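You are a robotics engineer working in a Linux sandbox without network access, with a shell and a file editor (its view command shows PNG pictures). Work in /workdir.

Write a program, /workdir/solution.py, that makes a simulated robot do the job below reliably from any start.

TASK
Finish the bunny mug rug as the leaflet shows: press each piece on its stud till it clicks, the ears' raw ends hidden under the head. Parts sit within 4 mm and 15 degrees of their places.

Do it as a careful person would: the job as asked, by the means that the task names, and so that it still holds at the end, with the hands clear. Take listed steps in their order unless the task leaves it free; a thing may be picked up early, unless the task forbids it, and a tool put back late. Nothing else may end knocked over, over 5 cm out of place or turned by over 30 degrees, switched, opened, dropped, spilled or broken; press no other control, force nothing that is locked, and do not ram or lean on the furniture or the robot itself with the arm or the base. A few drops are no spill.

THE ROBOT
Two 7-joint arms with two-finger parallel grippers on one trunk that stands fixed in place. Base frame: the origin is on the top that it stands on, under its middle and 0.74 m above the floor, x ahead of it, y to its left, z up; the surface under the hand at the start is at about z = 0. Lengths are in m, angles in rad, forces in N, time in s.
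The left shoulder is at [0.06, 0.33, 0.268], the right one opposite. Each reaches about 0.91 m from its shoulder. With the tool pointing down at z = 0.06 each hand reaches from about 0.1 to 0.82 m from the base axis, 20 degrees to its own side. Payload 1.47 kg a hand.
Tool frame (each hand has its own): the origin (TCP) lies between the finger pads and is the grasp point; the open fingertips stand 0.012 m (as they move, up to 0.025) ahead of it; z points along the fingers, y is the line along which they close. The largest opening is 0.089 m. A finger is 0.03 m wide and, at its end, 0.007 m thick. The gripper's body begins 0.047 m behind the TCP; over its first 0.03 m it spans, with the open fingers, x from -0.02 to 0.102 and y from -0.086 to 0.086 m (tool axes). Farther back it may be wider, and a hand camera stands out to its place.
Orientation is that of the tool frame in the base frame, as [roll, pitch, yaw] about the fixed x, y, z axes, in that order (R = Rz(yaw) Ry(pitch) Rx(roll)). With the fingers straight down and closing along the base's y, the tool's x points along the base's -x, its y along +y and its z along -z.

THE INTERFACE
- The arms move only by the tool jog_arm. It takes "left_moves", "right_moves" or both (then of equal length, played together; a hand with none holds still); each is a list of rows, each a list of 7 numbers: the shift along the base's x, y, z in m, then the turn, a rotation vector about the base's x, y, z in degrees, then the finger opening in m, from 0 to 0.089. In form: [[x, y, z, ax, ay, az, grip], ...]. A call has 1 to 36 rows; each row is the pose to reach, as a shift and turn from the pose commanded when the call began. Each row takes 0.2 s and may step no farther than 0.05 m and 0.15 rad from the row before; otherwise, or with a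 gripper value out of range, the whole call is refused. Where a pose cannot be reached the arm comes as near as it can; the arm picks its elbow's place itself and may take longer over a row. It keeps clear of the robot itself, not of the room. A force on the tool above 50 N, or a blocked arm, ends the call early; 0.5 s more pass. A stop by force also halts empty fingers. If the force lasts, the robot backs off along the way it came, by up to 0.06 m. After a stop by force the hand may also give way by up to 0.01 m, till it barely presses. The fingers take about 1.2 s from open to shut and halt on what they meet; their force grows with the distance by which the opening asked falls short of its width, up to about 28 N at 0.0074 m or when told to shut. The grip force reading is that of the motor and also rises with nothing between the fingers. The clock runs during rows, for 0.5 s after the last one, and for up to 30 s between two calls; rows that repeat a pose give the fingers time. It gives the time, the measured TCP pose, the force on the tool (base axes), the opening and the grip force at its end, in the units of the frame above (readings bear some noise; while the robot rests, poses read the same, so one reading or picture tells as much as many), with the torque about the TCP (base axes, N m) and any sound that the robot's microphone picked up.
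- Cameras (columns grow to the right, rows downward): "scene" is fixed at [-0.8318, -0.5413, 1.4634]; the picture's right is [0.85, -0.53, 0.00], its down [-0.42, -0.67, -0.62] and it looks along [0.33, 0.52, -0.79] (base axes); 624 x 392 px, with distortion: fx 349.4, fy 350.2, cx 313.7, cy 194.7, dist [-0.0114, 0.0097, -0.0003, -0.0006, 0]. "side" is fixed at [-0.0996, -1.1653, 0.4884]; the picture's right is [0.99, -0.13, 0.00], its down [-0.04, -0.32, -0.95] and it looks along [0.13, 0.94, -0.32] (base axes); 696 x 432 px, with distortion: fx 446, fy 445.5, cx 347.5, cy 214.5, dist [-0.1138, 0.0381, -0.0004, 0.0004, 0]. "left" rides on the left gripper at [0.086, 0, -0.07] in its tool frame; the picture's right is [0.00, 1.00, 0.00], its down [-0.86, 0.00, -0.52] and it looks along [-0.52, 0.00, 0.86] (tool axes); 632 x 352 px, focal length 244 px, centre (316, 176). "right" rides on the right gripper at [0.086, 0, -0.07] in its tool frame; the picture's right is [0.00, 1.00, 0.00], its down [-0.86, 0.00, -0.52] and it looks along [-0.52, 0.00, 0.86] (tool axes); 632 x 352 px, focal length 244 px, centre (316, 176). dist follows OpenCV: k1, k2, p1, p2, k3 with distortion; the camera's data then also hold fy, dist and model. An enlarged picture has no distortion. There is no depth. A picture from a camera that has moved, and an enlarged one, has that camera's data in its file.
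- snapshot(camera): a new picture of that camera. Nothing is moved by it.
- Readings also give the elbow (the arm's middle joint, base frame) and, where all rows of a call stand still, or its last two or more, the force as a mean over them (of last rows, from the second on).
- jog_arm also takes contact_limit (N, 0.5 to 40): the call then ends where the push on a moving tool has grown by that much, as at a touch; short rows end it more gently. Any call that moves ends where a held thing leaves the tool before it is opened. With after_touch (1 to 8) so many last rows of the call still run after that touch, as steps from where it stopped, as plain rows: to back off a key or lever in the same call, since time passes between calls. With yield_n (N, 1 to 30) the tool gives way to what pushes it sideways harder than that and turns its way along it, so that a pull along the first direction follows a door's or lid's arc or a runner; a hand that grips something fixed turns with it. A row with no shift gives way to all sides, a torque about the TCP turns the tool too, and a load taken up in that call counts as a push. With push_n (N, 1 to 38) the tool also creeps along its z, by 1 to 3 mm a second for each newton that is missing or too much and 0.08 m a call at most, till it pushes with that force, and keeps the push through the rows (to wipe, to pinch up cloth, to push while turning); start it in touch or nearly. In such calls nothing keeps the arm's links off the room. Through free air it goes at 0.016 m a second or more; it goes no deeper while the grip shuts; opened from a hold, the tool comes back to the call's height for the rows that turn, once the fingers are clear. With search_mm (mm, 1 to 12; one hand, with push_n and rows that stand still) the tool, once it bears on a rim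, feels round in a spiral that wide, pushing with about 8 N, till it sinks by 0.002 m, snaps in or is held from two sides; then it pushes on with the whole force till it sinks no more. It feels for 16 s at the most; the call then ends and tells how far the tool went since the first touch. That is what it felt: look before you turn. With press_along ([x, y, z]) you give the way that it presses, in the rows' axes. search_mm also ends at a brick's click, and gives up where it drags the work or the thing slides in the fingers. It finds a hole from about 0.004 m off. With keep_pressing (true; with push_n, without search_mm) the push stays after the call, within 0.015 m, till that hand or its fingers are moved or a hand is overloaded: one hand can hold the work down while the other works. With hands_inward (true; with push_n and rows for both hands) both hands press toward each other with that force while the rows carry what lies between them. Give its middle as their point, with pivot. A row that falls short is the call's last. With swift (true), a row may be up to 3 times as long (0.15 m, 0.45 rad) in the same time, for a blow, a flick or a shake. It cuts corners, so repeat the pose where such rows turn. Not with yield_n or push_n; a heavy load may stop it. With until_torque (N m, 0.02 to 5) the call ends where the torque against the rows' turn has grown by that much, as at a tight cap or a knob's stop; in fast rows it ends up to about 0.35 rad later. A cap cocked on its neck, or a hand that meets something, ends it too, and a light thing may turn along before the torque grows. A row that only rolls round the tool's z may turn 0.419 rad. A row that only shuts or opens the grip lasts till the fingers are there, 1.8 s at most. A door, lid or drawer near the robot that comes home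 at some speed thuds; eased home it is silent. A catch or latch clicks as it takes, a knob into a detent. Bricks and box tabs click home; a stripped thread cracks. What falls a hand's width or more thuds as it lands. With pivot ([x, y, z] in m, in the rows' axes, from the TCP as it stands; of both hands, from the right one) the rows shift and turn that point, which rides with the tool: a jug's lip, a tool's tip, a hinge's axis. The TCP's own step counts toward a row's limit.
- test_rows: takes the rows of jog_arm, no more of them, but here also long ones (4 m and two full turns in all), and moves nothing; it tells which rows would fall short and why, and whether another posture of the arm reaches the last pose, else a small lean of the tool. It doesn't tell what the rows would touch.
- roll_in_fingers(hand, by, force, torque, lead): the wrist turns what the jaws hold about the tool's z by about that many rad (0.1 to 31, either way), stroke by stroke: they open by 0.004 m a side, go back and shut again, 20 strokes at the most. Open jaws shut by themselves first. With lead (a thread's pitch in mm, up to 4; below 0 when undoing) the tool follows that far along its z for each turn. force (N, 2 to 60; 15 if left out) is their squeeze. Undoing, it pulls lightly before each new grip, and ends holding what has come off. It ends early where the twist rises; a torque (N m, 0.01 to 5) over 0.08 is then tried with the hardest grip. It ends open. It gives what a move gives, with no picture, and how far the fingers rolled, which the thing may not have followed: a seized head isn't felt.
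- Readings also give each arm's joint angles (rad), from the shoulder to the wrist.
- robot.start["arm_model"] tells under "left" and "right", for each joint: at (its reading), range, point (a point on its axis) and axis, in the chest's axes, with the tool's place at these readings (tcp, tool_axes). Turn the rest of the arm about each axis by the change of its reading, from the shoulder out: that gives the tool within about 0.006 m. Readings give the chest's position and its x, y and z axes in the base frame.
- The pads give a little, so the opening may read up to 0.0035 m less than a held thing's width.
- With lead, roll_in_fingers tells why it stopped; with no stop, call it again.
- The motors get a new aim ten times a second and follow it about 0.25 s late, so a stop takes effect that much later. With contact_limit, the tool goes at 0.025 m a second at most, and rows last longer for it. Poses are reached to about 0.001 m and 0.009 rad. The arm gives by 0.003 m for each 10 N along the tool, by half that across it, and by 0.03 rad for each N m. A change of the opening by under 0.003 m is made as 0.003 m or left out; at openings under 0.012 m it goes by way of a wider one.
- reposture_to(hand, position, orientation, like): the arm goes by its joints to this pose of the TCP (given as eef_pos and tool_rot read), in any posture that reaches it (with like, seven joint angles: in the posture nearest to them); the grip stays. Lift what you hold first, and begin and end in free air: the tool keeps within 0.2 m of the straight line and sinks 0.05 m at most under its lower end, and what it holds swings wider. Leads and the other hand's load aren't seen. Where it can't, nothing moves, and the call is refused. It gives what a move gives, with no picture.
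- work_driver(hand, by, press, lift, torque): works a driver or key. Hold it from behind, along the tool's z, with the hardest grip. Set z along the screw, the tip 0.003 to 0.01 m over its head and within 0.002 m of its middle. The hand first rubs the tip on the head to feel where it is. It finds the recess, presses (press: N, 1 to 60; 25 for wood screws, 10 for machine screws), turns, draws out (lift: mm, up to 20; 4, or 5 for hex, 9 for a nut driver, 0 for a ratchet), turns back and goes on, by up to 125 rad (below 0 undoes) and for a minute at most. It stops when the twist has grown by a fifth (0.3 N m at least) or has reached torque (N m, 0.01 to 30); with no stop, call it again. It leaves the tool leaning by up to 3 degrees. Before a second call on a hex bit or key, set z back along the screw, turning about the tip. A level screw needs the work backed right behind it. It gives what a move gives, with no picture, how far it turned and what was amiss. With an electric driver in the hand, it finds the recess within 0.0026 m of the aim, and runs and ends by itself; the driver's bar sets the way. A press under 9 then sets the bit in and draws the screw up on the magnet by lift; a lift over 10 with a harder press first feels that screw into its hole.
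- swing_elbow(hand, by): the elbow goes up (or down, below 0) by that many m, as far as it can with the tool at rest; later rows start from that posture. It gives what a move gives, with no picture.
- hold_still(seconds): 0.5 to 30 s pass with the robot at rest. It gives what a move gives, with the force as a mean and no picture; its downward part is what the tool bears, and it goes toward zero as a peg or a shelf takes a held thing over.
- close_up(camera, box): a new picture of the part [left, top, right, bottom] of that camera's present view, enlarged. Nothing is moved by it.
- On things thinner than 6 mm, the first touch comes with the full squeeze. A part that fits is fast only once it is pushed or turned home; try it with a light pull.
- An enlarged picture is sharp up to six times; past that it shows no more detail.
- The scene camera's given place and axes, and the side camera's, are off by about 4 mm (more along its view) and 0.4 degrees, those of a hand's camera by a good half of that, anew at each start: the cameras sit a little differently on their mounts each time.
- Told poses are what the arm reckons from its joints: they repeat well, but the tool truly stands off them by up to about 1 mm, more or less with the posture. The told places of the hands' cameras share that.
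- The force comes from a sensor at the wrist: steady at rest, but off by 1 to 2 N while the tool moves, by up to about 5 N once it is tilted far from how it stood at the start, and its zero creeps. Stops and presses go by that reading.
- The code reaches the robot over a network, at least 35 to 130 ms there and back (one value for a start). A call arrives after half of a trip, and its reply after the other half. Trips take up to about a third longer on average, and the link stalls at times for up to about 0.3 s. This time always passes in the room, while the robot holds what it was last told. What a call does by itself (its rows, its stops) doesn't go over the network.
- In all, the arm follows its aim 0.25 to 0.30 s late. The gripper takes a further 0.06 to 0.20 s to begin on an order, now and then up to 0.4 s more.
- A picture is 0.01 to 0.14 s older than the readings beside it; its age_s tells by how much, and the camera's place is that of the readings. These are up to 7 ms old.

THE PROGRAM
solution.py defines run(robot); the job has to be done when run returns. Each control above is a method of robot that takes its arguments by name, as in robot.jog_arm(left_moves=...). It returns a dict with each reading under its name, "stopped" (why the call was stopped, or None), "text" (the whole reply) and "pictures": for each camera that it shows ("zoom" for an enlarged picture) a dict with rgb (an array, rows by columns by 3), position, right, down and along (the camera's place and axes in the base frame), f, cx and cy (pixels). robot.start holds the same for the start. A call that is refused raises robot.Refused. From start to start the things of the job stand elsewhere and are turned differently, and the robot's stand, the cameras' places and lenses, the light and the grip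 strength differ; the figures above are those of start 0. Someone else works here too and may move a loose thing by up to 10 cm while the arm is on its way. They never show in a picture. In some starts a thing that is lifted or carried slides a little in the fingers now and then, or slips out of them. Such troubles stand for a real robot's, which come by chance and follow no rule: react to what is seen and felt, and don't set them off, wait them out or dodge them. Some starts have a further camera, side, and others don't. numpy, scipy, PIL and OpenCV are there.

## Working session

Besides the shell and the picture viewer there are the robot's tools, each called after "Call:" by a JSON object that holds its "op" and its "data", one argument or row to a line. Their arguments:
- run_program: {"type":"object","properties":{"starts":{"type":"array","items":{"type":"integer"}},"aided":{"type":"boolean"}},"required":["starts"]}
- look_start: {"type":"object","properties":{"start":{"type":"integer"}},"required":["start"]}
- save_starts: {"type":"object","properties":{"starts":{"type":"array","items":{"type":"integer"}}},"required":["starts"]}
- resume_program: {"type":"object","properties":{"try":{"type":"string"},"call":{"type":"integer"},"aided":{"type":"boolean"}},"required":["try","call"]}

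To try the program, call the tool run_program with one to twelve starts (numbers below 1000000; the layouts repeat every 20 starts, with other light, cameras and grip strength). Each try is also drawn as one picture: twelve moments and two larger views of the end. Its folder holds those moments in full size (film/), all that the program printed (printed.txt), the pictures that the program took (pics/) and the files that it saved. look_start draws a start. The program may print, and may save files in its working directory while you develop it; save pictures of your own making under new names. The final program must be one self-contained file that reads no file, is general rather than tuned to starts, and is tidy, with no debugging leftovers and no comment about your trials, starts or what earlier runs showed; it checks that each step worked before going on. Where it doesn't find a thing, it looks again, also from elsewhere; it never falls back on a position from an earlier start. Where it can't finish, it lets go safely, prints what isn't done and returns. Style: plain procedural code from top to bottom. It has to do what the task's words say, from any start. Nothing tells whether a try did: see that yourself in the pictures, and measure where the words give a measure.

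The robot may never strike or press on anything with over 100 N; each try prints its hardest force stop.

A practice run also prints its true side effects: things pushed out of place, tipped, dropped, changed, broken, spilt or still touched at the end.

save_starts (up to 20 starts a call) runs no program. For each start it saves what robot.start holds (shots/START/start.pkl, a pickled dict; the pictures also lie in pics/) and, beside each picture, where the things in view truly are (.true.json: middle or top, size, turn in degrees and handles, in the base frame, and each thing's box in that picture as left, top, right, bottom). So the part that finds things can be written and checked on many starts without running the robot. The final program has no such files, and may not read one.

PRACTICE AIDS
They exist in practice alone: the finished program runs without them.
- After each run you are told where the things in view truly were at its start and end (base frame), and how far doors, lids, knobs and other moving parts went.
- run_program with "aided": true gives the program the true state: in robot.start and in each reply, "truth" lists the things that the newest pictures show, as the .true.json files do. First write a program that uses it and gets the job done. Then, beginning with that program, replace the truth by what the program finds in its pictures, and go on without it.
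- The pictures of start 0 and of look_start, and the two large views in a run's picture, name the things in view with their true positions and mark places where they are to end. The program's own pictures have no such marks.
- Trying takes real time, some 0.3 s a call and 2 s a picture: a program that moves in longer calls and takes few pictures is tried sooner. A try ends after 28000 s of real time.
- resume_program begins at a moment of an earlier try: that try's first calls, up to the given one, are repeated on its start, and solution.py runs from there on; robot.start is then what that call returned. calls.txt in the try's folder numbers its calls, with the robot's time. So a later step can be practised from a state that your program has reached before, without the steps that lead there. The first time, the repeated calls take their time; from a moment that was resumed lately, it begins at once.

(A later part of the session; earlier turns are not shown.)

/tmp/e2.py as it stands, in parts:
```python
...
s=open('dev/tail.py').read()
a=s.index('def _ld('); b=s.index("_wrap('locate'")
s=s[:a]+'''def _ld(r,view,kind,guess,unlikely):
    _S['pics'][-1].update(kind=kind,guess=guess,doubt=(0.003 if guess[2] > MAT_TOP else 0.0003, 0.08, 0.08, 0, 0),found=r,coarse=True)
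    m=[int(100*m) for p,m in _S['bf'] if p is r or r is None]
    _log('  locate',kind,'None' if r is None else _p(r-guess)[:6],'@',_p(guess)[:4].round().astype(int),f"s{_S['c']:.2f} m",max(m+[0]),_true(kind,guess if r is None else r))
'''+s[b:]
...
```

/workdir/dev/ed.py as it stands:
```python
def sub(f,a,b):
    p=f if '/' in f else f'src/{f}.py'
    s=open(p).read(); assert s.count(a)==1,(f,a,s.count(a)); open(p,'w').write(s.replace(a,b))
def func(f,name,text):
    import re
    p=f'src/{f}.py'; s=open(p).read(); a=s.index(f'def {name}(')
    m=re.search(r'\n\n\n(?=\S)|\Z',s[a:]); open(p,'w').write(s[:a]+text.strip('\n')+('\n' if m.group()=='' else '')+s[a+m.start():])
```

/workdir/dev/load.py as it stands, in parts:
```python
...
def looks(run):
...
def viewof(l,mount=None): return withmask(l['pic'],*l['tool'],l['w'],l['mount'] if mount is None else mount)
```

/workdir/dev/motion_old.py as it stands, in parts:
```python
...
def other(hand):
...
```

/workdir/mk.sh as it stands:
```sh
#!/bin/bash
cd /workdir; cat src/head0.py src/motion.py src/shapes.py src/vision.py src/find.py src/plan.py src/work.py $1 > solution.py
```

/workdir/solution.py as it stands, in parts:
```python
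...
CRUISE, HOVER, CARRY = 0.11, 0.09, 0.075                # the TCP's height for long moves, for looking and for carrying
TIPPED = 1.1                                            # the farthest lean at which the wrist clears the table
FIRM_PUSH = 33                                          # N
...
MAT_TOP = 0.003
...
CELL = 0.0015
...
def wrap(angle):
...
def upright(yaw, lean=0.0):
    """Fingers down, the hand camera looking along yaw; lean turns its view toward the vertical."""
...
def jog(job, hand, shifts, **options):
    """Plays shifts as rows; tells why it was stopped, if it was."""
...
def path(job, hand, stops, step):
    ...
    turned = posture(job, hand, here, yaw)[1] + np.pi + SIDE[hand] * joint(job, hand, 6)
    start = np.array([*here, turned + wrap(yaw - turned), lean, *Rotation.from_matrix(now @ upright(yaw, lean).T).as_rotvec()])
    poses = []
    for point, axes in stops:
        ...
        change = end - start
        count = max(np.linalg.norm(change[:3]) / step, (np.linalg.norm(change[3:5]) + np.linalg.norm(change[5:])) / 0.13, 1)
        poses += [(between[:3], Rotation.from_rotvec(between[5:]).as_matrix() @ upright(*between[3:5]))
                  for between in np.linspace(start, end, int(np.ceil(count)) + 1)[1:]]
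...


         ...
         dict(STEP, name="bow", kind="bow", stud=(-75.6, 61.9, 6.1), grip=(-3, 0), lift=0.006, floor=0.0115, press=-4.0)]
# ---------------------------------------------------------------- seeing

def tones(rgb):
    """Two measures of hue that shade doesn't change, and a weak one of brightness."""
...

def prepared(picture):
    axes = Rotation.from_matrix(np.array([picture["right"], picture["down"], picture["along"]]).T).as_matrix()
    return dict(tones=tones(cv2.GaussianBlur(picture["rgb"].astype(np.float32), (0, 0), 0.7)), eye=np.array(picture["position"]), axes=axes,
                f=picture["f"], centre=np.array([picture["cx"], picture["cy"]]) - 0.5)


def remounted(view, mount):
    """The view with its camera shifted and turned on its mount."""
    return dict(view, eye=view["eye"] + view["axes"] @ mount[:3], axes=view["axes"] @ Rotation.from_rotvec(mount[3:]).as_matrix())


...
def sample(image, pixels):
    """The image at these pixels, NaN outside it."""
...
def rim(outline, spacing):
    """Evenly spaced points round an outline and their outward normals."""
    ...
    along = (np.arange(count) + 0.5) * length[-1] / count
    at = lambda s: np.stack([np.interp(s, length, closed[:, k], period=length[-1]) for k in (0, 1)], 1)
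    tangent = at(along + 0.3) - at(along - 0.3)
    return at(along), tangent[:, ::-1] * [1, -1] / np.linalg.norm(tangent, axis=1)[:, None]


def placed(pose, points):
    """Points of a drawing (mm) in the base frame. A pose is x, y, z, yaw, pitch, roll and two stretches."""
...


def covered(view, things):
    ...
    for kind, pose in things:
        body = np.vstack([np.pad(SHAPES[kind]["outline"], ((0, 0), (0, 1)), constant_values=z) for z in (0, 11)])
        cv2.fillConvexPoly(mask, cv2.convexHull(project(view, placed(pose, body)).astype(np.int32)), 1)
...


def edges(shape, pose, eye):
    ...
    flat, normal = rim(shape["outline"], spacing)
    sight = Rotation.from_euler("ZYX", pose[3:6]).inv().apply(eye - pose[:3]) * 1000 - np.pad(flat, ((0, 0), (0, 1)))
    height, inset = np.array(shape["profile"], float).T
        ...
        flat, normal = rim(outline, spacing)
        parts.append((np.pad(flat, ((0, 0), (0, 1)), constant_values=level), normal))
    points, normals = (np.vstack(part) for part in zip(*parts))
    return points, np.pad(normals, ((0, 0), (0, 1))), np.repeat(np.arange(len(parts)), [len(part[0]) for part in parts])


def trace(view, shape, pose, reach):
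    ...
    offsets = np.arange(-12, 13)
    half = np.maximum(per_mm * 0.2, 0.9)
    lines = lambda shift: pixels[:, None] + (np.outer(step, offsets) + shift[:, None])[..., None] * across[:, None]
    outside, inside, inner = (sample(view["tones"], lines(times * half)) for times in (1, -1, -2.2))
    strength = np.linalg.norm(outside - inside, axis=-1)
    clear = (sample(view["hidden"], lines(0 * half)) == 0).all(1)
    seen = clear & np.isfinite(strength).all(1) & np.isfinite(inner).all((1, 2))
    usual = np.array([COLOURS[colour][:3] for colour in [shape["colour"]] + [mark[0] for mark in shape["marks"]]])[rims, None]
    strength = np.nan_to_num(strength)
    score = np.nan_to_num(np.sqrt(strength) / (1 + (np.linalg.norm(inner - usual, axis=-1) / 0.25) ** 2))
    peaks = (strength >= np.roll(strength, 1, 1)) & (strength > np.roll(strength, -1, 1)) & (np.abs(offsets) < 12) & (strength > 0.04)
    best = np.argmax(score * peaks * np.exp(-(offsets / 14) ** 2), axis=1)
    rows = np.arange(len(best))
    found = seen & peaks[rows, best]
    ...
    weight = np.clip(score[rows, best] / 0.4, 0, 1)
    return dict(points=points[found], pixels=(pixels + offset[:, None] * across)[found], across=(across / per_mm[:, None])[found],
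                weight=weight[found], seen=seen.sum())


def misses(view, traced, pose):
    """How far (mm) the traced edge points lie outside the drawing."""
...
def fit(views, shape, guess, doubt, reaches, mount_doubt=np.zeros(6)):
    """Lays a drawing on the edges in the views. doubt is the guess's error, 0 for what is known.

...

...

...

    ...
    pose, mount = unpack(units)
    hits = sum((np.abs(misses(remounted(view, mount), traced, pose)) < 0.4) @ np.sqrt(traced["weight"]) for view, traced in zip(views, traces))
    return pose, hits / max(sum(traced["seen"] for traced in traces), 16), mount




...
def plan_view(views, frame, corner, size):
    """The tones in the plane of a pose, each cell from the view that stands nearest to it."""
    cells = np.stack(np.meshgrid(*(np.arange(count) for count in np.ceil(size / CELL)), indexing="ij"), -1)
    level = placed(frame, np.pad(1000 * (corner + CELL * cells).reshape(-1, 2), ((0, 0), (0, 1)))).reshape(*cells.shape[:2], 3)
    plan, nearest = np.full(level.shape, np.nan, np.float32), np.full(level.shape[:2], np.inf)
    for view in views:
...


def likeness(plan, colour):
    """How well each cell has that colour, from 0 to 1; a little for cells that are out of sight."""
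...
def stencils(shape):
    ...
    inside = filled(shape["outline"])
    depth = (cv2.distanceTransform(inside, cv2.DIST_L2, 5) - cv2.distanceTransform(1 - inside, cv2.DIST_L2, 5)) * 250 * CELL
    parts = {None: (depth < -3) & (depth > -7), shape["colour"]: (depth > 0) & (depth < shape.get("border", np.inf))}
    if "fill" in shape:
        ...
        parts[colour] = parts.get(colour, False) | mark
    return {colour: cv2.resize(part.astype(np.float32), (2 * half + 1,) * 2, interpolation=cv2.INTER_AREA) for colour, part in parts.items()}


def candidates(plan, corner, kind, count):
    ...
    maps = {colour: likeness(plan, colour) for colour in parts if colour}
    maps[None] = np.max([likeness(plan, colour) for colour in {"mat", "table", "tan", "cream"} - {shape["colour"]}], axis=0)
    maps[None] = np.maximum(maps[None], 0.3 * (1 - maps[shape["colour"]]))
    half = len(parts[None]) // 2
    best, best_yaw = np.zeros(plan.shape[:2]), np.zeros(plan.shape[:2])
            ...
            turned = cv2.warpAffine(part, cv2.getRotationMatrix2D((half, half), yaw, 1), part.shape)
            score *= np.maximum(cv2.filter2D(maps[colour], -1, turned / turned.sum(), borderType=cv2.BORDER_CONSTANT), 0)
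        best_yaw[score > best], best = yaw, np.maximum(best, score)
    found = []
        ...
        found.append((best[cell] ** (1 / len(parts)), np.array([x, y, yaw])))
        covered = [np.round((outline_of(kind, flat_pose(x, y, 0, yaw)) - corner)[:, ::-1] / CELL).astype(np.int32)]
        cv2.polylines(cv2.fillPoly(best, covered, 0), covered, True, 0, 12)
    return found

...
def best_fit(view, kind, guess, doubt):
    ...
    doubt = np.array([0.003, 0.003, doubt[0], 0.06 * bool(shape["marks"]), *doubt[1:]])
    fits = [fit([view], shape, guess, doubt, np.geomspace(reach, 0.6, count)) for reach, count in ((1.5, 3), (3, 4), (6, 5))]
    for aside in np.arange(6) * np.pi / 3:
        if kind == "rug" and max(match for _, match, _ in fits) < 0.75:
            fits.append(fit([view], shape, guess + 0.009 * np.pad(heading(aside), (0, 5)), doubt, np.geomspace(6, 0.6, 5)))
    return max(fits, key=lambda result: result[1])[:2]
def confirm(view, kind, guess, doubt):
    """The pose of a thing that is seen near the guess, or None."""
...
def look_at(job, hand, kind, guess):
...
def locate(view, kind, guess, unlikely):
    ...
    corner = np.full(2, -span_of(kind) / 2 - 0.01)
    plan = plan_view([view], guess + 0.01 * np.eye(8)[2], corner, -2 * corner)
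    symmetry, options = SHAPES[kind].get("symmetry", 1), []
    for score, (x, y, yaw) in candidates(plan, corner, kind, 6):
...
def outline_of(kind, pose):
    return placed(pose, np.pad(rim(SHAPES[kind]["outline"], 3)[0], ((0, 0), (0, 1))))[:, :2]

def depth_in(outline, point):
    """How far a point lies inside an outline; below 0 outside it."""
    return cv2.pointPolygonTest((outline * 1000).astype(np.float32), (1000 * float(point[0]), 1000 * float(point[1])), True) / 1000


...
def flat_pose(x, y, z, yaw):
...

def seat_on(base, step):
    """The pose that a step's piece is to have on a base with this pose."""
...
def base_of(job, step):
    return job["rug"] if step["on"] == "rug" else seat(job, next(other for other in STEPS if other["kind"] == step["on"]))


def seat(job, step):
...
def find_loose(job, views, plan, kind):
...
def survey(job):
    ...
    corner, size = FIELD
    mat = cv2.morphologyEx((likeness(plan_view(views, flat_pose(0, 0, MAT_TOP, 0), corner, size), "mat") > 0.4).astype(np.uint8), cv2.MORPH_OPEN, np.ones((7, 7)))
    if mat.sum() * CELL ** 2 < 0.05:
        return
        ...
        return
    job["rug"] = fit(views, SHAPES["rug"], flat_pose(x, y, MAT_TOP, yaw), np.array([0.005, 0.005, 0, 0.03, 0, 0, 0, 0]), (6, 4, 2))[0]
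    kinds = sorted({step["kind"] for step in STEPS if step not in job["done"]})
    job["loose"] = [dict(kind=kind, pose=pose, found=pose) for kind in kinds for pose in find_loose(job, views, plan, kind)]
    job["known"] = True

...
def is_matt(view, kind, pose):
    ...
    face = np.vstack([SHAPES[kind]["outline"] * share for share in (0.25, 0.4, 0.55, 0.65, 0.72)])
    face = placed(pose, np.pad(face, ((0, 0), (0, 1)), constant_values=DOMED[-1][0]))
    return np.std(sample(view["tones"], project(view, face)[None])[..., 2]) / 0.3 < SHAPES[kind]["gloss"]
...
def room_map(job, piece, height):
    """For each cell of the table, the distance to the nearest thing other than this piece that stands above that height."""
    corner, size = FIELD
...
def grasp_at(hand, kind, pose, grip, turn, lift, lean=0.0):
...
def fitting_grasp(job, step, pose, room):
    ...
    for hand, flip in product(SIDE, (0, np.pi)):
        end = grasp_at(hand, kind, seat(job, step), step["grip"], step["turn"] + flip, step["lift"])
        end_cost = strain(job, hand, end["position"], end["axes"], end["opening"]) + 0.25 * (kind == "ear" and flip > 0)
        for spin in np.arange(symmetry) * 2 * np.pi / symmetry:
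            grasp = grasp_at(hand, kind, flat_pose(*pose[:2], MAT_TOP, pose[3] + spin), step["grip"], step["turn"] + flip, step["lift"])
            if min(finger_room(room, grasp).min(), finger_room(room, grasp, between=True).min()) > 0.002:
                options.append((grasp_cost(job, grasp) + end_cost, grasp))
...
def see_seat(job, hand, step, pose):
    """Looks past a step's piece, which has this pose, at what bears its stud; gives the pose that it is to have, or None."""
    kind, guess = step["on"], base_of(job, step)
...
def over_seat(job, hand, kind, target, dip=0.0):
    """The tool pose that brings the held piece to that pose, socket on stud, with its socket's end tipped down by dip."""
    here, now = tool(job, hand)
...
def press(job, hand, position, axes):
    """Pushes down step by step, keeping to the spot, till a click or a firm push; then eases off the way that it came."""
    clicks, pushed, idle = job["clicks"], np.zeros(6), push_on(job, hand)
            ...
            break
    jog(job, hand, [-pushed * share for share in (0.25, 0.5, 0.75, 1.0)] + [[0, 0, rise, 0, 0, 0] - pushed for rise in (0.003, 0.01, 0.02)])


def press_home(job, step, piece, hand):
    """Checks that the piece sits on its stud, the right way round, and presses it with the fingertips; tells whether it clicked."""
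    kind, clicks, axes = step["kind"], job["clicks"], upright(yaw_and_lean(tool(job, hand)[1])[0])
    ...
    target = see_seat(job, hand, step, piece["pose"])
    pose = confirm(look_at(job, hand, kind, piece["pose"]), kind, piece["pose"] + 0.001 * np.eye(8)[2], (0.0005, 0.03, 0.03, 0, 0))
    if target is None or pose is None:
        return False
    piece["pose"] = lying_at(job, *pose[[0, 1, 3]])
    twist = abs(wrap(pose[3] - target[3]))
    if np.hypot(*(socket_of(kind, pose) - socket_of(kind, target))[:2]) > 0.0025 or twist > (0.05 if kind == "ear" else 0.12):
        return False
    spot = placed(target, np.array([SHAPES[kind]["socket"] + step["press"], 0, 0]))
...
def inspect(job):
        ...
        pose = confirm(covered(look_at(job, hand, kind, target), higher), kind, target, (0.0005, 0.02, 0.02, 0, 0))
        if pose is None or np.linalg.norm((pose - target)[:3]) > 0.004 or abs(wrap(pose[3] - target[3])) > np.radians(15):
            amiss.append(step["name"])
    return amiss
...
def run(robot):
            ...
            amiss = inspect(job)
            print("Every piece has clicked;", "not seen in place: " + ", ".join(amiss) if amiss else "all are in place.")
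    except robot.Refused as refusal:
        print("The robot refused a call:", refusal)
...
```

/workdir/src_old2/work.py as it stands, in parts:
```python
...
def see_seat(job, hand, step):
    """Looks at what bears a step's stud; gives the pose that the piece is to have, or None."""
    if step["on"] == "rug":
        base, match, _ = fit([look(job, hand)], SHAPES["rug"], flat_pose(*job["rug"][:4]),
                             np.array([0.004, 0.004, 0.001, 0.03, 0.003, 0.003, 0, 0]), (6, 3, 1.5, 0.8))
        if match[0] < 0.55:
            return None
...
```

```bash
cd /workdir && cat > src/shapes.py <<'EOF'


# ---------------------------------------------------------------- what the things look like
# Drawings are in mm, x toward the top of the leaflet's pictures and y toward their left.

def mirrored(half):
    """A whole outline from its left half, given from top to bottom."""
    half = np.array(half, float)
    return np.vstack([half, half[::-1] * [1, -1]])


def oval(x, y, length, width=None, power=2.0):
    turn = np.linspace(0, 2 * np.pi, 48, endpoint=False)
    unit = np.stack([np.cos(turn), np.sin(turn)], 1)
    return [x, y] + np.sign(unit) * np.abs(unit) ** (2 / power) * [length / 2, (width or length) / 2]


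def box(x0, x1, y0, y1):
    return np.array([(x1, y0), (x1, y1), (x0, y1), (x0, y0)], float)


def dots(colour, height, size, *places):
    return [(colour, height, oval(x, y, size)) for x, y in places]


EAR = mirrored([(60.3, 0.75), (51.6, 6.8), (43, 10.4), (33.7, 13.8), (17.6, 17.3), (8.9, 18.7), (-7.2, 19.5),
                (-16.5, 19.1), (-33.8, 17.8), (-51.2, 14.6), (-60.2, 12.5)])
RAW_END = mirrored([(-51.85, 0.01), (-53.85, 3.35), (-51.85, 6.7), (-53.85, 10.1), (-51.85, 13.4), (-59.5, 11.9)])
CARROT = mirrored([(36.4, 1.9), (34.0, 7.3), (26.7, 11.7), (17.0, 12.5), (5.2, 11.5), (-10.2, 9.2), (-26.8, 4.9),
                   (-35.9, 1.2)])
LEAVES = mirrored([(35.6, 1.9), (33.6, 6.6), (26.7, 11.0), (20.6, 11.2), (17.4, 7.85), (21.2, 3.9), (17.4, 0.01)])
BOW = mirrored([(7.8, 0.01), (10.5, 10.5), (11.5, 16.5), (10.9, 19.8), (8.1, 22.8), (5.0, 23.7), (-5.0, 23.7),
                (-8.1, 22.8), (-10.9, 19.8), (-11.5, 16.5), (-10.5, 10.5), (-7.8, 0.01)])

# An edge's profile is a list of (height, inset); a mark is (colour, height, outline); socket is the socket's x.
PADDED = [(0.0, 0.7), (2.0, 0.0), (8.4, 0.0), (10.4, 0.9)]
DOMED = [(0.0, 0.4), (1.0, 0.0), (7.5, 0.0), (8.9, 1.1), (10.2, 3.0)]
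PLAIN = dict(profile=PADDED, marks=[], socket=0.0, symmetry=1)
SHAPES = {
    "ear": dict(PLAIN, colour="pink", border=3, fill="floral", outline=EAR, socket=-49.0,
                marks=[("white", 10.4, RAW_END)]),
    "head": dict(PLAIN, colour="cream", soft=True, outline=oval(0, 0, 59.2, 89.2, 2.3),
                 marks=dots("blush", 10.4, 12, (-9.0, -26.7), (-9.0, 26.7))
                 + dots("steel", 10.9, 11.2, (7.85, 18.85), (7.85, -18.85), (-7.05, 0))),
    "paw": dict(PLAIN, colour="cream", soft=True, outline=oval(0, 0, 33.7, 29.8, 2.22),
                marks=dots("pink", 10.4, 12, (-4.1, 0))
                + dots("pink", 10.4, 5.55, (8.95, 0), (5.15, 8.03), (5.15, -8.03))),
    "carrot": dict(PLAIN, colour="orange", soft=True, outline=CARROT, socket=4.5, marks=[("green", 10.4, LEAVES)]),
    "bow": dict(PLAIN, colour="blue", symmetry=2, outline=BOW, marks=[("navy", 10.0, oval(0, 0, 15, 10.1, 8))],
                profile=[(0.0, 1.4), (1.9, 0.0), (8.0, 0.0), (10.0, 0.7)]),
    "eye": dict(PLAIN, colour="black", gloss=0.12, symmetry=12, profile=DOMED, outline=oval(0, 0, 13.5)),
    "nose": dict(PLAIN, colour="red", gloss=0.028, symmetry=12, profile=DOMED, outline=oval(0, 0, 15.35)),
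    "rug": dict(PLAIN, colour="pink", border=8, profile=[(0, 0), (5, 0), (6.1, 0.4)], outline=box(-100, 100, -135, 135),
                marks=[("tan", 6.1, box(-91.4, 91.4, -35, 126.4))]
                + dots("cream", 16.4, 38, (-31.8, 61.9))
                + dots("steel", 6.5, 11.6, (4.1, 82.8), (4.1, 41), (34.9, -11.9))
                + dots("steel", 6.5, 11.6, (-75.6, 107.7), (-75.6, 16.1), (-75.6, 61.9))
                + dots("steel", 17.4, 11.6, (-27.8, 61.9))),
}

# A colour is its three tones, then how far its hues and its brightness may stray.
COLOURS = dict(
    mat=(-0.54, -0.03, 1.34, 0.2, 0.2), table=(0.03, -0.07, 1.53, 0.1, 0.15), pink=(0.42, 0.09, 1.47, 0.16, 0.12),
    blush=(0.26, -0.04, 1.53, 0.07, 0.12), cream=(0.07, -0.15, 1.56, 0.07, 0.1), white=(0.01, -0.02, 1.58, 0.1, 0.1),
    steel=(0.02, -0.04, 1.52, 0.09, 0.15), tan=(0.21, -0.39, 1.47, 0.1, 0.12), floral=(0.18, -0.35, 1.37, 0.25, 0.12),
    orange=(0.62, -0.75, 1.41, 0.2, 0.15), green=(-0.42, -0.58, 1.37, 0.2, 0.15), blue=(-0.19, 0.19, 1.48, 0.12, 0.12),
    navy=(-0.31, 0.38, 1.38, 0.15, 0.12), red=(0.7, 0.18, 1.42, 0.2, 0.15), black=(0.01, -0.02, 1.16, 0.15, 0.12))

# The leaflet's steps. A stud is given on the drawing of what bears it. The fingers take a piece at grip, turned by turn
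# or half a turn more, their tips lift above its underside. To spare its neighbours they set it down with its socket's
# end tipped by dip and their tips at least floor above the seat. They press it at press from its socket, open by
# spread.
STEP = dict(on="rug", grip=(0, 0), turn=0.0, lift=0.0025, dip=0.0, floor=0.0005, press=0.0, spread=0.0)
EAR_STEP = dict(STEP, kind="ear", grip=(6, 0), lift=0.004, dip=0.14, press=2.0)
STEPS = [
    dict(EAR_STEP, name="left ear", stud=(4.1, 82.8, 6.1)),
    dict(EAR_STEP, name="right ear", stud=(4.1, 41.0, 6.1), floor=0.013),
    dict(STEP, name="head", kind="head", stud=(-27.8, 61.9, 17.0), turn=np.pi / 2, spread=0.03),
    dict(STEP, name="nose", kind="nose", on="head", stud=(-7.05, 0, 10.4), grip=(-7, 0), press=-5.0),
    dict(STEP, name="left eye", kind="eye", on="head", stud=(7.85, 18.85, 10.4), grip=(0, 7), turn=np.pi / 2),
    dict(STEP, name="right eye", kind="eye", on="head", stud=(7.85, -18.85, 10.4), grip=(0, -7), turn=np.pi / 2),
    dict(STEP, name="left paw", kind="paw", stud=(-75.6, 107.7, 6.1), grip=(-3, 0)),
    dict(STEP, name="right paw", kind="paw", stud=(-75.6, 16.1, 6.1), grip=(-3, 0)),
    dict(STEP, name="carrot", kind="carrot", stud=(34.9, -11.9, 6.1), grip=(12, 0)),
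    dict(STEP, name="bow", kind="bow", stud=(-75.6, 61.9, 6.1), grip=(-3, 0), lift=0.006, floor=0.0115, press=-4.0),
]
EOF
cat > /tmp/e3.py <<'EOF'
exec(open('dev/ed.py').read())
import re
def suball(f,a,b):
    p=f'src/{f}.py'; s=open(p).read(); assert a in s,(f,a); open(p,'w').write(s.replace(a,b))
# motion
sub('motion','''    start = np.array([*here, turned + wrap(yaw - turned), lean, *Rotation.from_matrix(now @ upright(yaw, lean).T).as_rotvec()])
''','''    askew = Rotation.from_matrix(now @ upright(yaw, lean).T).as_rotvec()
    start = np.array([*here, turned + wrap(yaw - turned), lean, *askew])
''')
sub('motion','''        count = max(np.linalg.norm(change[:3]) / step, (np.linalg.norm(change[3:5]) + np.linalg.norm(change[5:])) / 0.13, 1)
''','''        angle = np.linalg.norm(change[3:5]) + np.linalg.norm(change[5:])
        count = max(np.linalg.norm(change[:3]) / step, angle / 0.13, 1)
''')
# vision
sub('vision','''    return dict(tones=tones(cv2.GaussianBlur(picture["rgb"].astype(np.float32), (0, 0), 0.7)), eye=np.array(picture["position"]), axes=axes,
                f=picture["f"], centre=np.array([picture["cx"], picture["cy"]]) - 0.5)
''','''    smooth = cv2.GaussianBlur(picture["rgb"].astype(np.float32), (0, 0), 0.7)
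    return dict(tones=tones(smooth), eye=np.array(picture["position"]), axes=axes, f=picture["f"],
                centre=np.array([picture["cx"], picture["cy"]]) - 0.5)
''')
sub('vision','''def prepared(picture):
''','''def prepared(picture):
    """A picture as a view: its tones, with its camera's place, axes and lens."""
''')
sub('vision','''    return dict(view, eye=view["eye"] + view["axes"] @ mount[:3], axes=view["axes"] @ Rotation.from_rotvec(mount[3:]).as_matrix())
''','''    turn = Rotation.from_rotvec(mount[3:]).as_matrix()
    return dict(view, eye=view["eye"] + view["axes"] @ mount[:3], axes=view["axes"] @ turn)
''')
sub('vision','''def placed(pose, points):''','''def on_level(points, height=0.0):
    return np.column_stack([points, np.full(len(points), height)])


def placed(pose, points):''')
sub('vision','''np.pad(SHAPES[kind]["outline"], ((0, 0), (0, 1)), constant_values=z)''','''on_level(SHAPES[kind]["outline"], z)''')
sub('vision','''np.pad(flat, ((0, 0), (0, 1)), constant_values=level)''','''on_level(flat, level)''')
sub('vision','''np.pad(flat, ((0, 0), (0, 1)))''','''on_level(flat)''')
sub('vision','''np.pad(normals, ((0, 0), (0, 1)))''','''on_level(normals)''')
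sub('vision','''    at = lambda s: np.stack([np.interp(s, length, closed[:, k], period=length[-1]) for k in (0, 1)], 1)
    tangent = at(along + 0.3) - at(along - 0.3)
    return at(along), tangent[:, ::-1] * [1, -1] / np.linalg.norm(tangent, axis=1)[:, None]
''','''    behind, points, ahead = (np.column_stack([np.interp(along + on, length, axis, period=length[-1]) for axis in closed.T])
                             for on in (-0.3, 0, 0.3))
    tangent = ahead - behind
    return points, tangent[:, ::-1] * [1, -1] / np.linalg.norm(tangent, axis=1)[:, None]
'''.replace("behind, points, ahead = (np.column_stack([np.interp(along + on, length, axis, period=length[-1]) for axis in closed.T])\n                             for on in (-0.3, 0, 0.3))",
"behind, points, ahead = (np.stack([np.interp(along + on, length, axis, period=length[-1]) for axis in closed.T], 1)\n                             for on in (-0.3, 0, 0.3))"))
sub('vision','''    half = np.maximum(per_mm * 0.2, 0.9)
    lines = lambda shift: pixels[:, None] + (np.outer(step, offsets) + shift[:, None])[..., None] * across[:, None]
    outside, inside, inner = (sample(view["tones"], lines(times * half)) for times in (1, -1, -2.2))
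''','''    lines = pixels[:, None] + np.outer(step, offsets)[..., None] * across[:, None]
    nudge = (np.maximum(per_mm * 0.2, 0.9)[:, None] * across)[:, None]
    outside, inside, inner = (sample(view["tones"], lines + times * nudge) for times in (1, -1, -2.2))
''')
sub('vision','lines(0 * half)','lines')
sub('vision','''    usual = np.array([COLOURS[colour][:3] for colour in [shape["colour"]] + [mark[0] for mark in shape["marks"]]])[rims, None]
''','''    colours = [shape["colour"]] + [colour for colour, _, _ in shape["marks"]]
    usual = np.array([COLOURS[colour][:3] for colour in colours])[rims, None]
''')
sub('vision','''    peaks = (strength >= np.roll(strength, 1, 1)) & (strength > np.roll(strength, -1, 1)) & (np.abs(offsets) < 12) & (strength > 0.04)
''','''    peaks = (strength >= np.roll(strength, 1, 1)) & (strength > np.roll(strength, -1, 1))
    peaks &= (np.abs(offsets) < 12) & (strength > 0.04)
''')
sub('vision','''    return dict(points=points[found], pixels=(pixels + offset[:, None] * across)[found], across=(across / per_mm[:, None])[found],
                weight=weight[found], seen=seen.sum())
''','''    return dict(points=points[found], pixels=(pixels + offset[:, None] * across)[found],
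                across=(across / per_mm[:, None])[found], weight=weight[found], seen=seen.sum())
''')
sub('vision','''    hits = sum((np.abs(misses(remounted(view, mount), traced, pose)) < 0.4) @ np.sqrt(traced["weight"]) for view, traced in zip(views, traces))
    return pose, hits / max(sum(traced["seen"] for traced in traces), 16), mount


''','''    hits = sum((np.abs(misses(remounted(view, mount), traced, pose)) < 0.4) @ np.sqrt(traced["weight"])
               for view, traced in zip(views, traces))
    return pose, hits / max(sum(traced["seen"] for traced in traces), 16), mount
''')
sub('vision','''# ---------------------------------------------------------------- seeing''','''

# ---------------------------------------------------------------- seeing''')
# find
sub('find','''    level = placed(frame, np.pad(1000 * (corner + CELL * cells).reshape(-1, 2), ((0, 0), (0, 1)))).reshape(*cells.shape[:2], 3)
''','''    level = placed(frame, on_level(1000 * (corner + CELL * cells).reshape(-1, 2))).reshape(*cells.shape[:2], 3)
''')
sub('find','''    depth = (cv2.distanceTransform(inside, cv2.DIST_L2, 5) - cv2.distanceTransform(1 - inside, cv2.DIST_L2, 5)) * 250 * CELL
''','''    inward, outward = (cv2.distanceTransform(part, cv2.DIST_L2, 5) for part in (inside, 1 - inside))
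    depth = (inward - outward) * 250 * CELL
''')
sub('find','''interpolation=cv2.INTER_AREA) for colour, part in parts.items()}''','''interpolation=cv2.INTER_AREA)
            for colour, part in parts.items()}''')
sub('find','''    maps[None] = np.max([likeness(plan, colour) for colour in {"mat", "table", "tan", "cream"} - {shape["colour"]}], axis=0)
    maps[None] = np.maximum(maps[None], 0.3 * (1 - maps[shape["colour"]]))
''','''    grounds = [likeness(plan, colour) for colour in {"mat", "table", "tan", "cream"} - {shape["colour"]}]
    maps[None] = np.max(grounds + [0.3 * (1 - maps[shape["colour"]])], axis=0)
''')
sub('find','''            score *= np.maximum(cv2.filter2D(maps[colour], -1, turned / turned.sum(), borderType=cv2.BORDER_CONSTANT), 0)
''','''            score *= cv2.filter2D(maps[colour], -1, turned / turned.sum(), borderType=cv2.BORDER_CONSTANT).clip(0)
''')
sub('find','''        covered = [np.round((outline_of(kind, flat_pose(x, y, 0, yaw)) - corner)[:, ::-1] / CELL).astype(np.int32)]
        cv2.polylines(cv2.fillPoly(best, covered, 0), covered, True, 0, 12)
''','''        taken = [np.round((outline_of(kind, flat_pose(x, y, 0, yaw)) - corner)[:, ::-1] / CELL).astype(np.int32)]
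        cv2.polylines(cv2.fillPoly(best, taken, 0), taken, True, 0, 12)
''')
sub('find','''    fits = [fit([view], shape, guess, doubt, np.geomspace(reach, 0.6, count)) for reach, count in ((1.5, 3), (3, 4), (6, 5))]
''','''    searches = [np.geomspace(reach, 0.6, count) for reach, count in ((1.5, 3), (3, 4), (6, 5))]
    fits = [fit([view], shape, guess, doubt, reaches) for reaches in searches]
''')
sub('find','''doubt, np.geomspace(6, 0.6, 5)))''','''doubt, searches[-1]))''')
sub('find','SHAPES[kind].get("symmetry", 1)','SHAPES[kind]["symmetry"]')
sub('plan','SHAPES[kind].get("symmetry", 1)','SHAPES[kind]["symmetry"]')
sub('find','''np.pad(rim(SHAPES[kind]["outline"], 3)[0], ((0, 0), (0, 1)))''','''on_level(rim(SHAPES[kind]["outline"], 3)[0])''')
sub('find','''    return cv2.pointPolygonTest((outline * 1000).astype(np.float32), (1000 * float(point[0]), 1000 * float(point[1])), True) / 1000
''','''    x, y = (1000 * float(value) for value in point[:2])
    return cv2.pointPolygonTest((1000 * outline).astype(np.float32), (x, y), True) / 1000
''')
sub('find','''    return job["rug"] if step["on"] == "rug" else seat(job, next(other for other in STEPS if other["kind"] == step["on"]))
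''','''    if step["on"] == "rug":
        return job["rug"]
    return seat(job, next(other for other in STEPS if other["kind"] == step["on"]))
''')
sub('find','''    mat = cv2.morphologyEx((likeness(plan_view(views, flat_pose(0, 0, MAT_TOP, 0), corner, size), "mat") > 0.4).astype(np.uint8), cv2.MORPH_OPEN, np.ones((7, 7)))
''','''    mat = likeness(plan_view(views, flat_pose(0, 0, MAT_TOP, 0), corner, size), "mat") > 0.4
    mat = cv2.morphologyEx(mat.astype(np.uint8), cv2.MORPH_OPEN, np.ones((7, 7)))
''')
sub('find','''    job["rug"] = fit(views, SHAPES["rug"], flat_pose(x, y, MAT_TOP, yaw), np.array([0.005, 0.005, 0, 0.03, 0, 0, 0, 0]), (6, 4, 2))[0]
''','''    doubt = np.array([0.005, 0.005, 0, 0.03, 0, 0, 0, 0])
    job["rug"] = fit(views, SHAPES["rug"], flat_pose(x, y, MAT_TOP, yaw), doubt, (6, 4, 2))[0]
''')
sub('find','''found=pose) for kind in kinds for pose in find_loose(job, views, plan, kind)]''','''found=pose)
                    for kind in kinds for pose in find_loose(job, views, plan, kind)]''')
sub('find','''np.pad(face, ((0, 0), (0, 1)), constant_values=DOMED[-1][0])''','''on_level(face, DOMED[-1][0])''')
sub('find','''guess + 0.01 * np.eye(8)[2]''','''raised(guess, 0.01)''')
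sub('find','''def seat_on(base, step):''','''def raised(pose, by):
    return pose + [0, 0, by, 0, 0, 0, 0, 0]


def seat_on(base, step):''')
# plan
sub('plan','''"""For each cell of the table, the distance to the nearest thing other than this piece that stands above that height."""''','''"""For each cell of the table, how far it is to a thing, other than this piece, that stands above that height."""''')
sub('plan','''            grasp = grasp_at(hand, kind, flat_pose(*pose[:2], MAT_TOP, pose[3] + spin), step["grip"], step["turn"] + flip, step["lift"])
''','''            grasp = grasp_at(hand, kind, flat_pose(*pose[:2], MAT_TOP, pose[3] + spin), *hold)
''')
sub('plan','''        end = grasp_at(hand, kind, seat(job, step), step["grip"], step["turn"] + flip, step["lift"])
''','''        hold = step["grip"], step["turn"] + flip, step["lift"]
        end = grasp_at(hand, kind, seat(job, step), *hold)
''')
# work
sub('work','''"""Looks past a step's piece, which has this pose, at what bears its stud; gives the pose that it is to have, or None."""''','''"""Looks past a step's piece, at this pose, to what bears its stud; gives the pose that it is to have, or None."""''')
sub('work','''"""The tool pose that brings the held piece to that pose, socket on stud, with its socket's end tipped down by dip."""''','''"""The tool pose that brings the held piece to the target, socket on stud, its socket's end tipped down by dip."""''')
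sub('work','''"""Pushes down step by step, keeping to the spot, till a click or a firm push; then eases off the way that it came."""''','''"""Pushes down step by step, keeping to the spot, till a click or a firm push; then eases off the way it came."""''')
sub('work','''    jog(job, hand, [-pushed * share for share in (0.25, 0.5, 0.75, 1.0)] + [[0, 0, rise, 0, 0, 0] - pushed for rise in (0.003, 0.01, 0.02)])
''','''    easing = [-pushed * share for share in (0.25, 0.5, 0.75, 1.0)]
    jog(job, hand, easing + [[0, 0, rise, 0, 0, 0] - pushed for rise in (0.003, 0.01, 0.02)])
''')
sub('work','''"""Checks that the piece sits on its stud, the right way round, and presses it with the fingertips; tells whether it clicked."""''','''"""Checks that the piece sits true on its stud and presses it with the fingertips; tells whether it clicked."""''')
sub('work','''    pose = confirm(look_at(job, hand, kind, piece["pose"]), kind, piece["pose"] + 0.001 * np.eye(8)[2], (0.0005, 0.03, 0.03, 0, 0))
''','''    view = look_at(job, hand, kind, piece["pose"])
    pose = confirm(view, kind, raised(piece["pose"], 0.001), (0.0005, 0.03, 0.03, 0, 0))
''')
sub('work','''    twist = abs(wrap(pose[3] - target[3]))
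    if np.hypot(*(socket_of(kind, pose) - socket_of(kind, target))[:2]) > 0.0025 or twist > (0.05 if kind == "ear" else 0.12):
''','''    miss, twist = np.hypot(*(socket_of(kind, pose) - socket_of(kind, target))[:2]), abs(wrap(pose[3] - target[3]))
    if miss > 0.0025 or twist > (0.05 if kind == "ear" else 0.12):
''')
sub('work','''        if pose is None or np.linalg.norm((pose - target)[:3]) > 0.004 or abs(wrap(pose[3] - target[3])) > np.radians(15):
''','''        if pose is None or np.linalg.norm((pose - target)[:3]) > ROOM or abs(wrap(pose[3] - target[3])) > TWIST:
'''.replace('ROOM','MAX_MISS').replace('TWIST','MAX_TWIST'))
sub('head0','''TIPPED = 1.1 ''','''MAX_MISS, MAX_TWIST = 0.004, np.radians(15)             # how far off its place a piece may end
TIPPED = 1.1 ''')
sub('work','''            print("Every piece has clicked;", "not seen in place: " + ", ".join(amiss) if amiss else "all are in place.")
''','''            print("Every piece has clicked. Not seen in place:", ", ".join(amiss) or "none")
''')
EOF
python3 /tmp/e3.py && ./mk.sh && awk 'length>120{print FILENAME":"FNR": "$0}' src/*.py; grep -n -B4 "^# -----" solution.py | cut -c1-60; grep -n "np.pad\|lambda" solution.py | grep -v "key=lambda"
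```

```text
28-CAMERA_AT = np.array([0.086, 0.0, -0.07])               #
29-CAMERA_AXES = np.array([[0, 1, 0], [-0.8567, 0, -0.5158],
30-
31-
32:# -------------------------------------------------------
--
185-
186-
187-
188-
189:# ------------------------------------------------------
--
271-    dict(STEP, name="bow", kind="bow", stud=(-75.6, 61.9
272-]
273-
274-
275:# ------------------------------------------------------
--
440-               for view, traced in zip(views, traces))
441-    return pose, hits / max(sum(traced["seen"] for trace
442-
443-
444:# ------------------------------------------------------
--
725-    piece["pose"] = flat_pose(*seen[:3], 0.0)
726-    return heading(seen[3])
727-
728-
729:# ------------------------------------------------------
--
882-                break
883-    return reachable[0] if reachable else (at_height(her
884-
885-
886:# ------------------------------------------------------
527:            fits.append(fit([view], shape, guess + 0.009 * np.pad(heading(aside), (0, 5)), doubt, searches[-1]))
636:            fits.append(fit([view], SHAPES[kind], rough + np.pad(parallax, (0, 6)), doubt, (5, 2.5, 1.2, 0.8))[:2])
```

```bash
cd /workdir && python3 - <<'EOF'
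p='src/motion.py'; s=open(p).read().rstrip('\n')+'\n'; open(p,'w').write(s)
EOF
./mk.sh; cat > dev/t48.py <<'EOF'
exec(open('/workdir/dev/load.py').read())
O={}
for f in ('head0','motion','shapes','vision','find','plan','work'): exec(open(f'/workdir/src_old6/{f}.py').read(),O)
for k in SHAPES:
    for key,v in O['SHAPES'][k].items():
        if key=='marks': assert len(v)==len(SHAPES[k][key]) and all(a[:2]==b[:2] and np.allclose(a[2],b[2]) for a,b in zip(v,SHAPES[k][key])),k
        else: assert np.all(np.array(v)==np.array(SHAPES[k][key])),(k,key)
assert O['STEPS']==STEPS and O['COLOURS']==COLOURS
worst=0;c=0
for n,l in looks('027_start1').items():
    if 'kind' not in l: continue
    v=viewof(l)
    if l['coarse']: a,b=locate(v,l['kind'],l['guess'],[]),O['locate'](v,l['kind'],l['guess'],[])
    else: a,b=confirm(v,l['kind'],l['guess'],l['doubt']),O['confirm'](v,l['kind'],l['guess'],l['doubt'])
    assert (a is None)==(b is None)
    if a is not None: worst=max(worst,np.abs(a-b).max()); c+=1
print(c,worst)
EOF
python3 dev/t48.py
```

```text
162 0
```

```bash
cd /workdir && ./mk.sh dev/tail.py && ls runs/030_start15 runs/030_start15/film | head -40; tail -5 runs/030_start15/calls.txt | cut -c1-200
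```

```text
runs/030_start15:
calls.txt
film
film.png
log.txt
looks.pkl
pics
printed.txt
solution.py

runs/030_start15/film:
00_0s.png
01_33s.png
02_98s.png
03_123s.png
04_160s.png
05_201s.png
06_281s.png
07_350s.png
08_438s.png
09_553s.png
10_762s.png
11_847s.png
482 836.5 s jog_arm
483 842.1 s jog_arm
484 843.1 s swing_elbow
485 844.4 s jog_arm
486 847.0 s jog_arm
```

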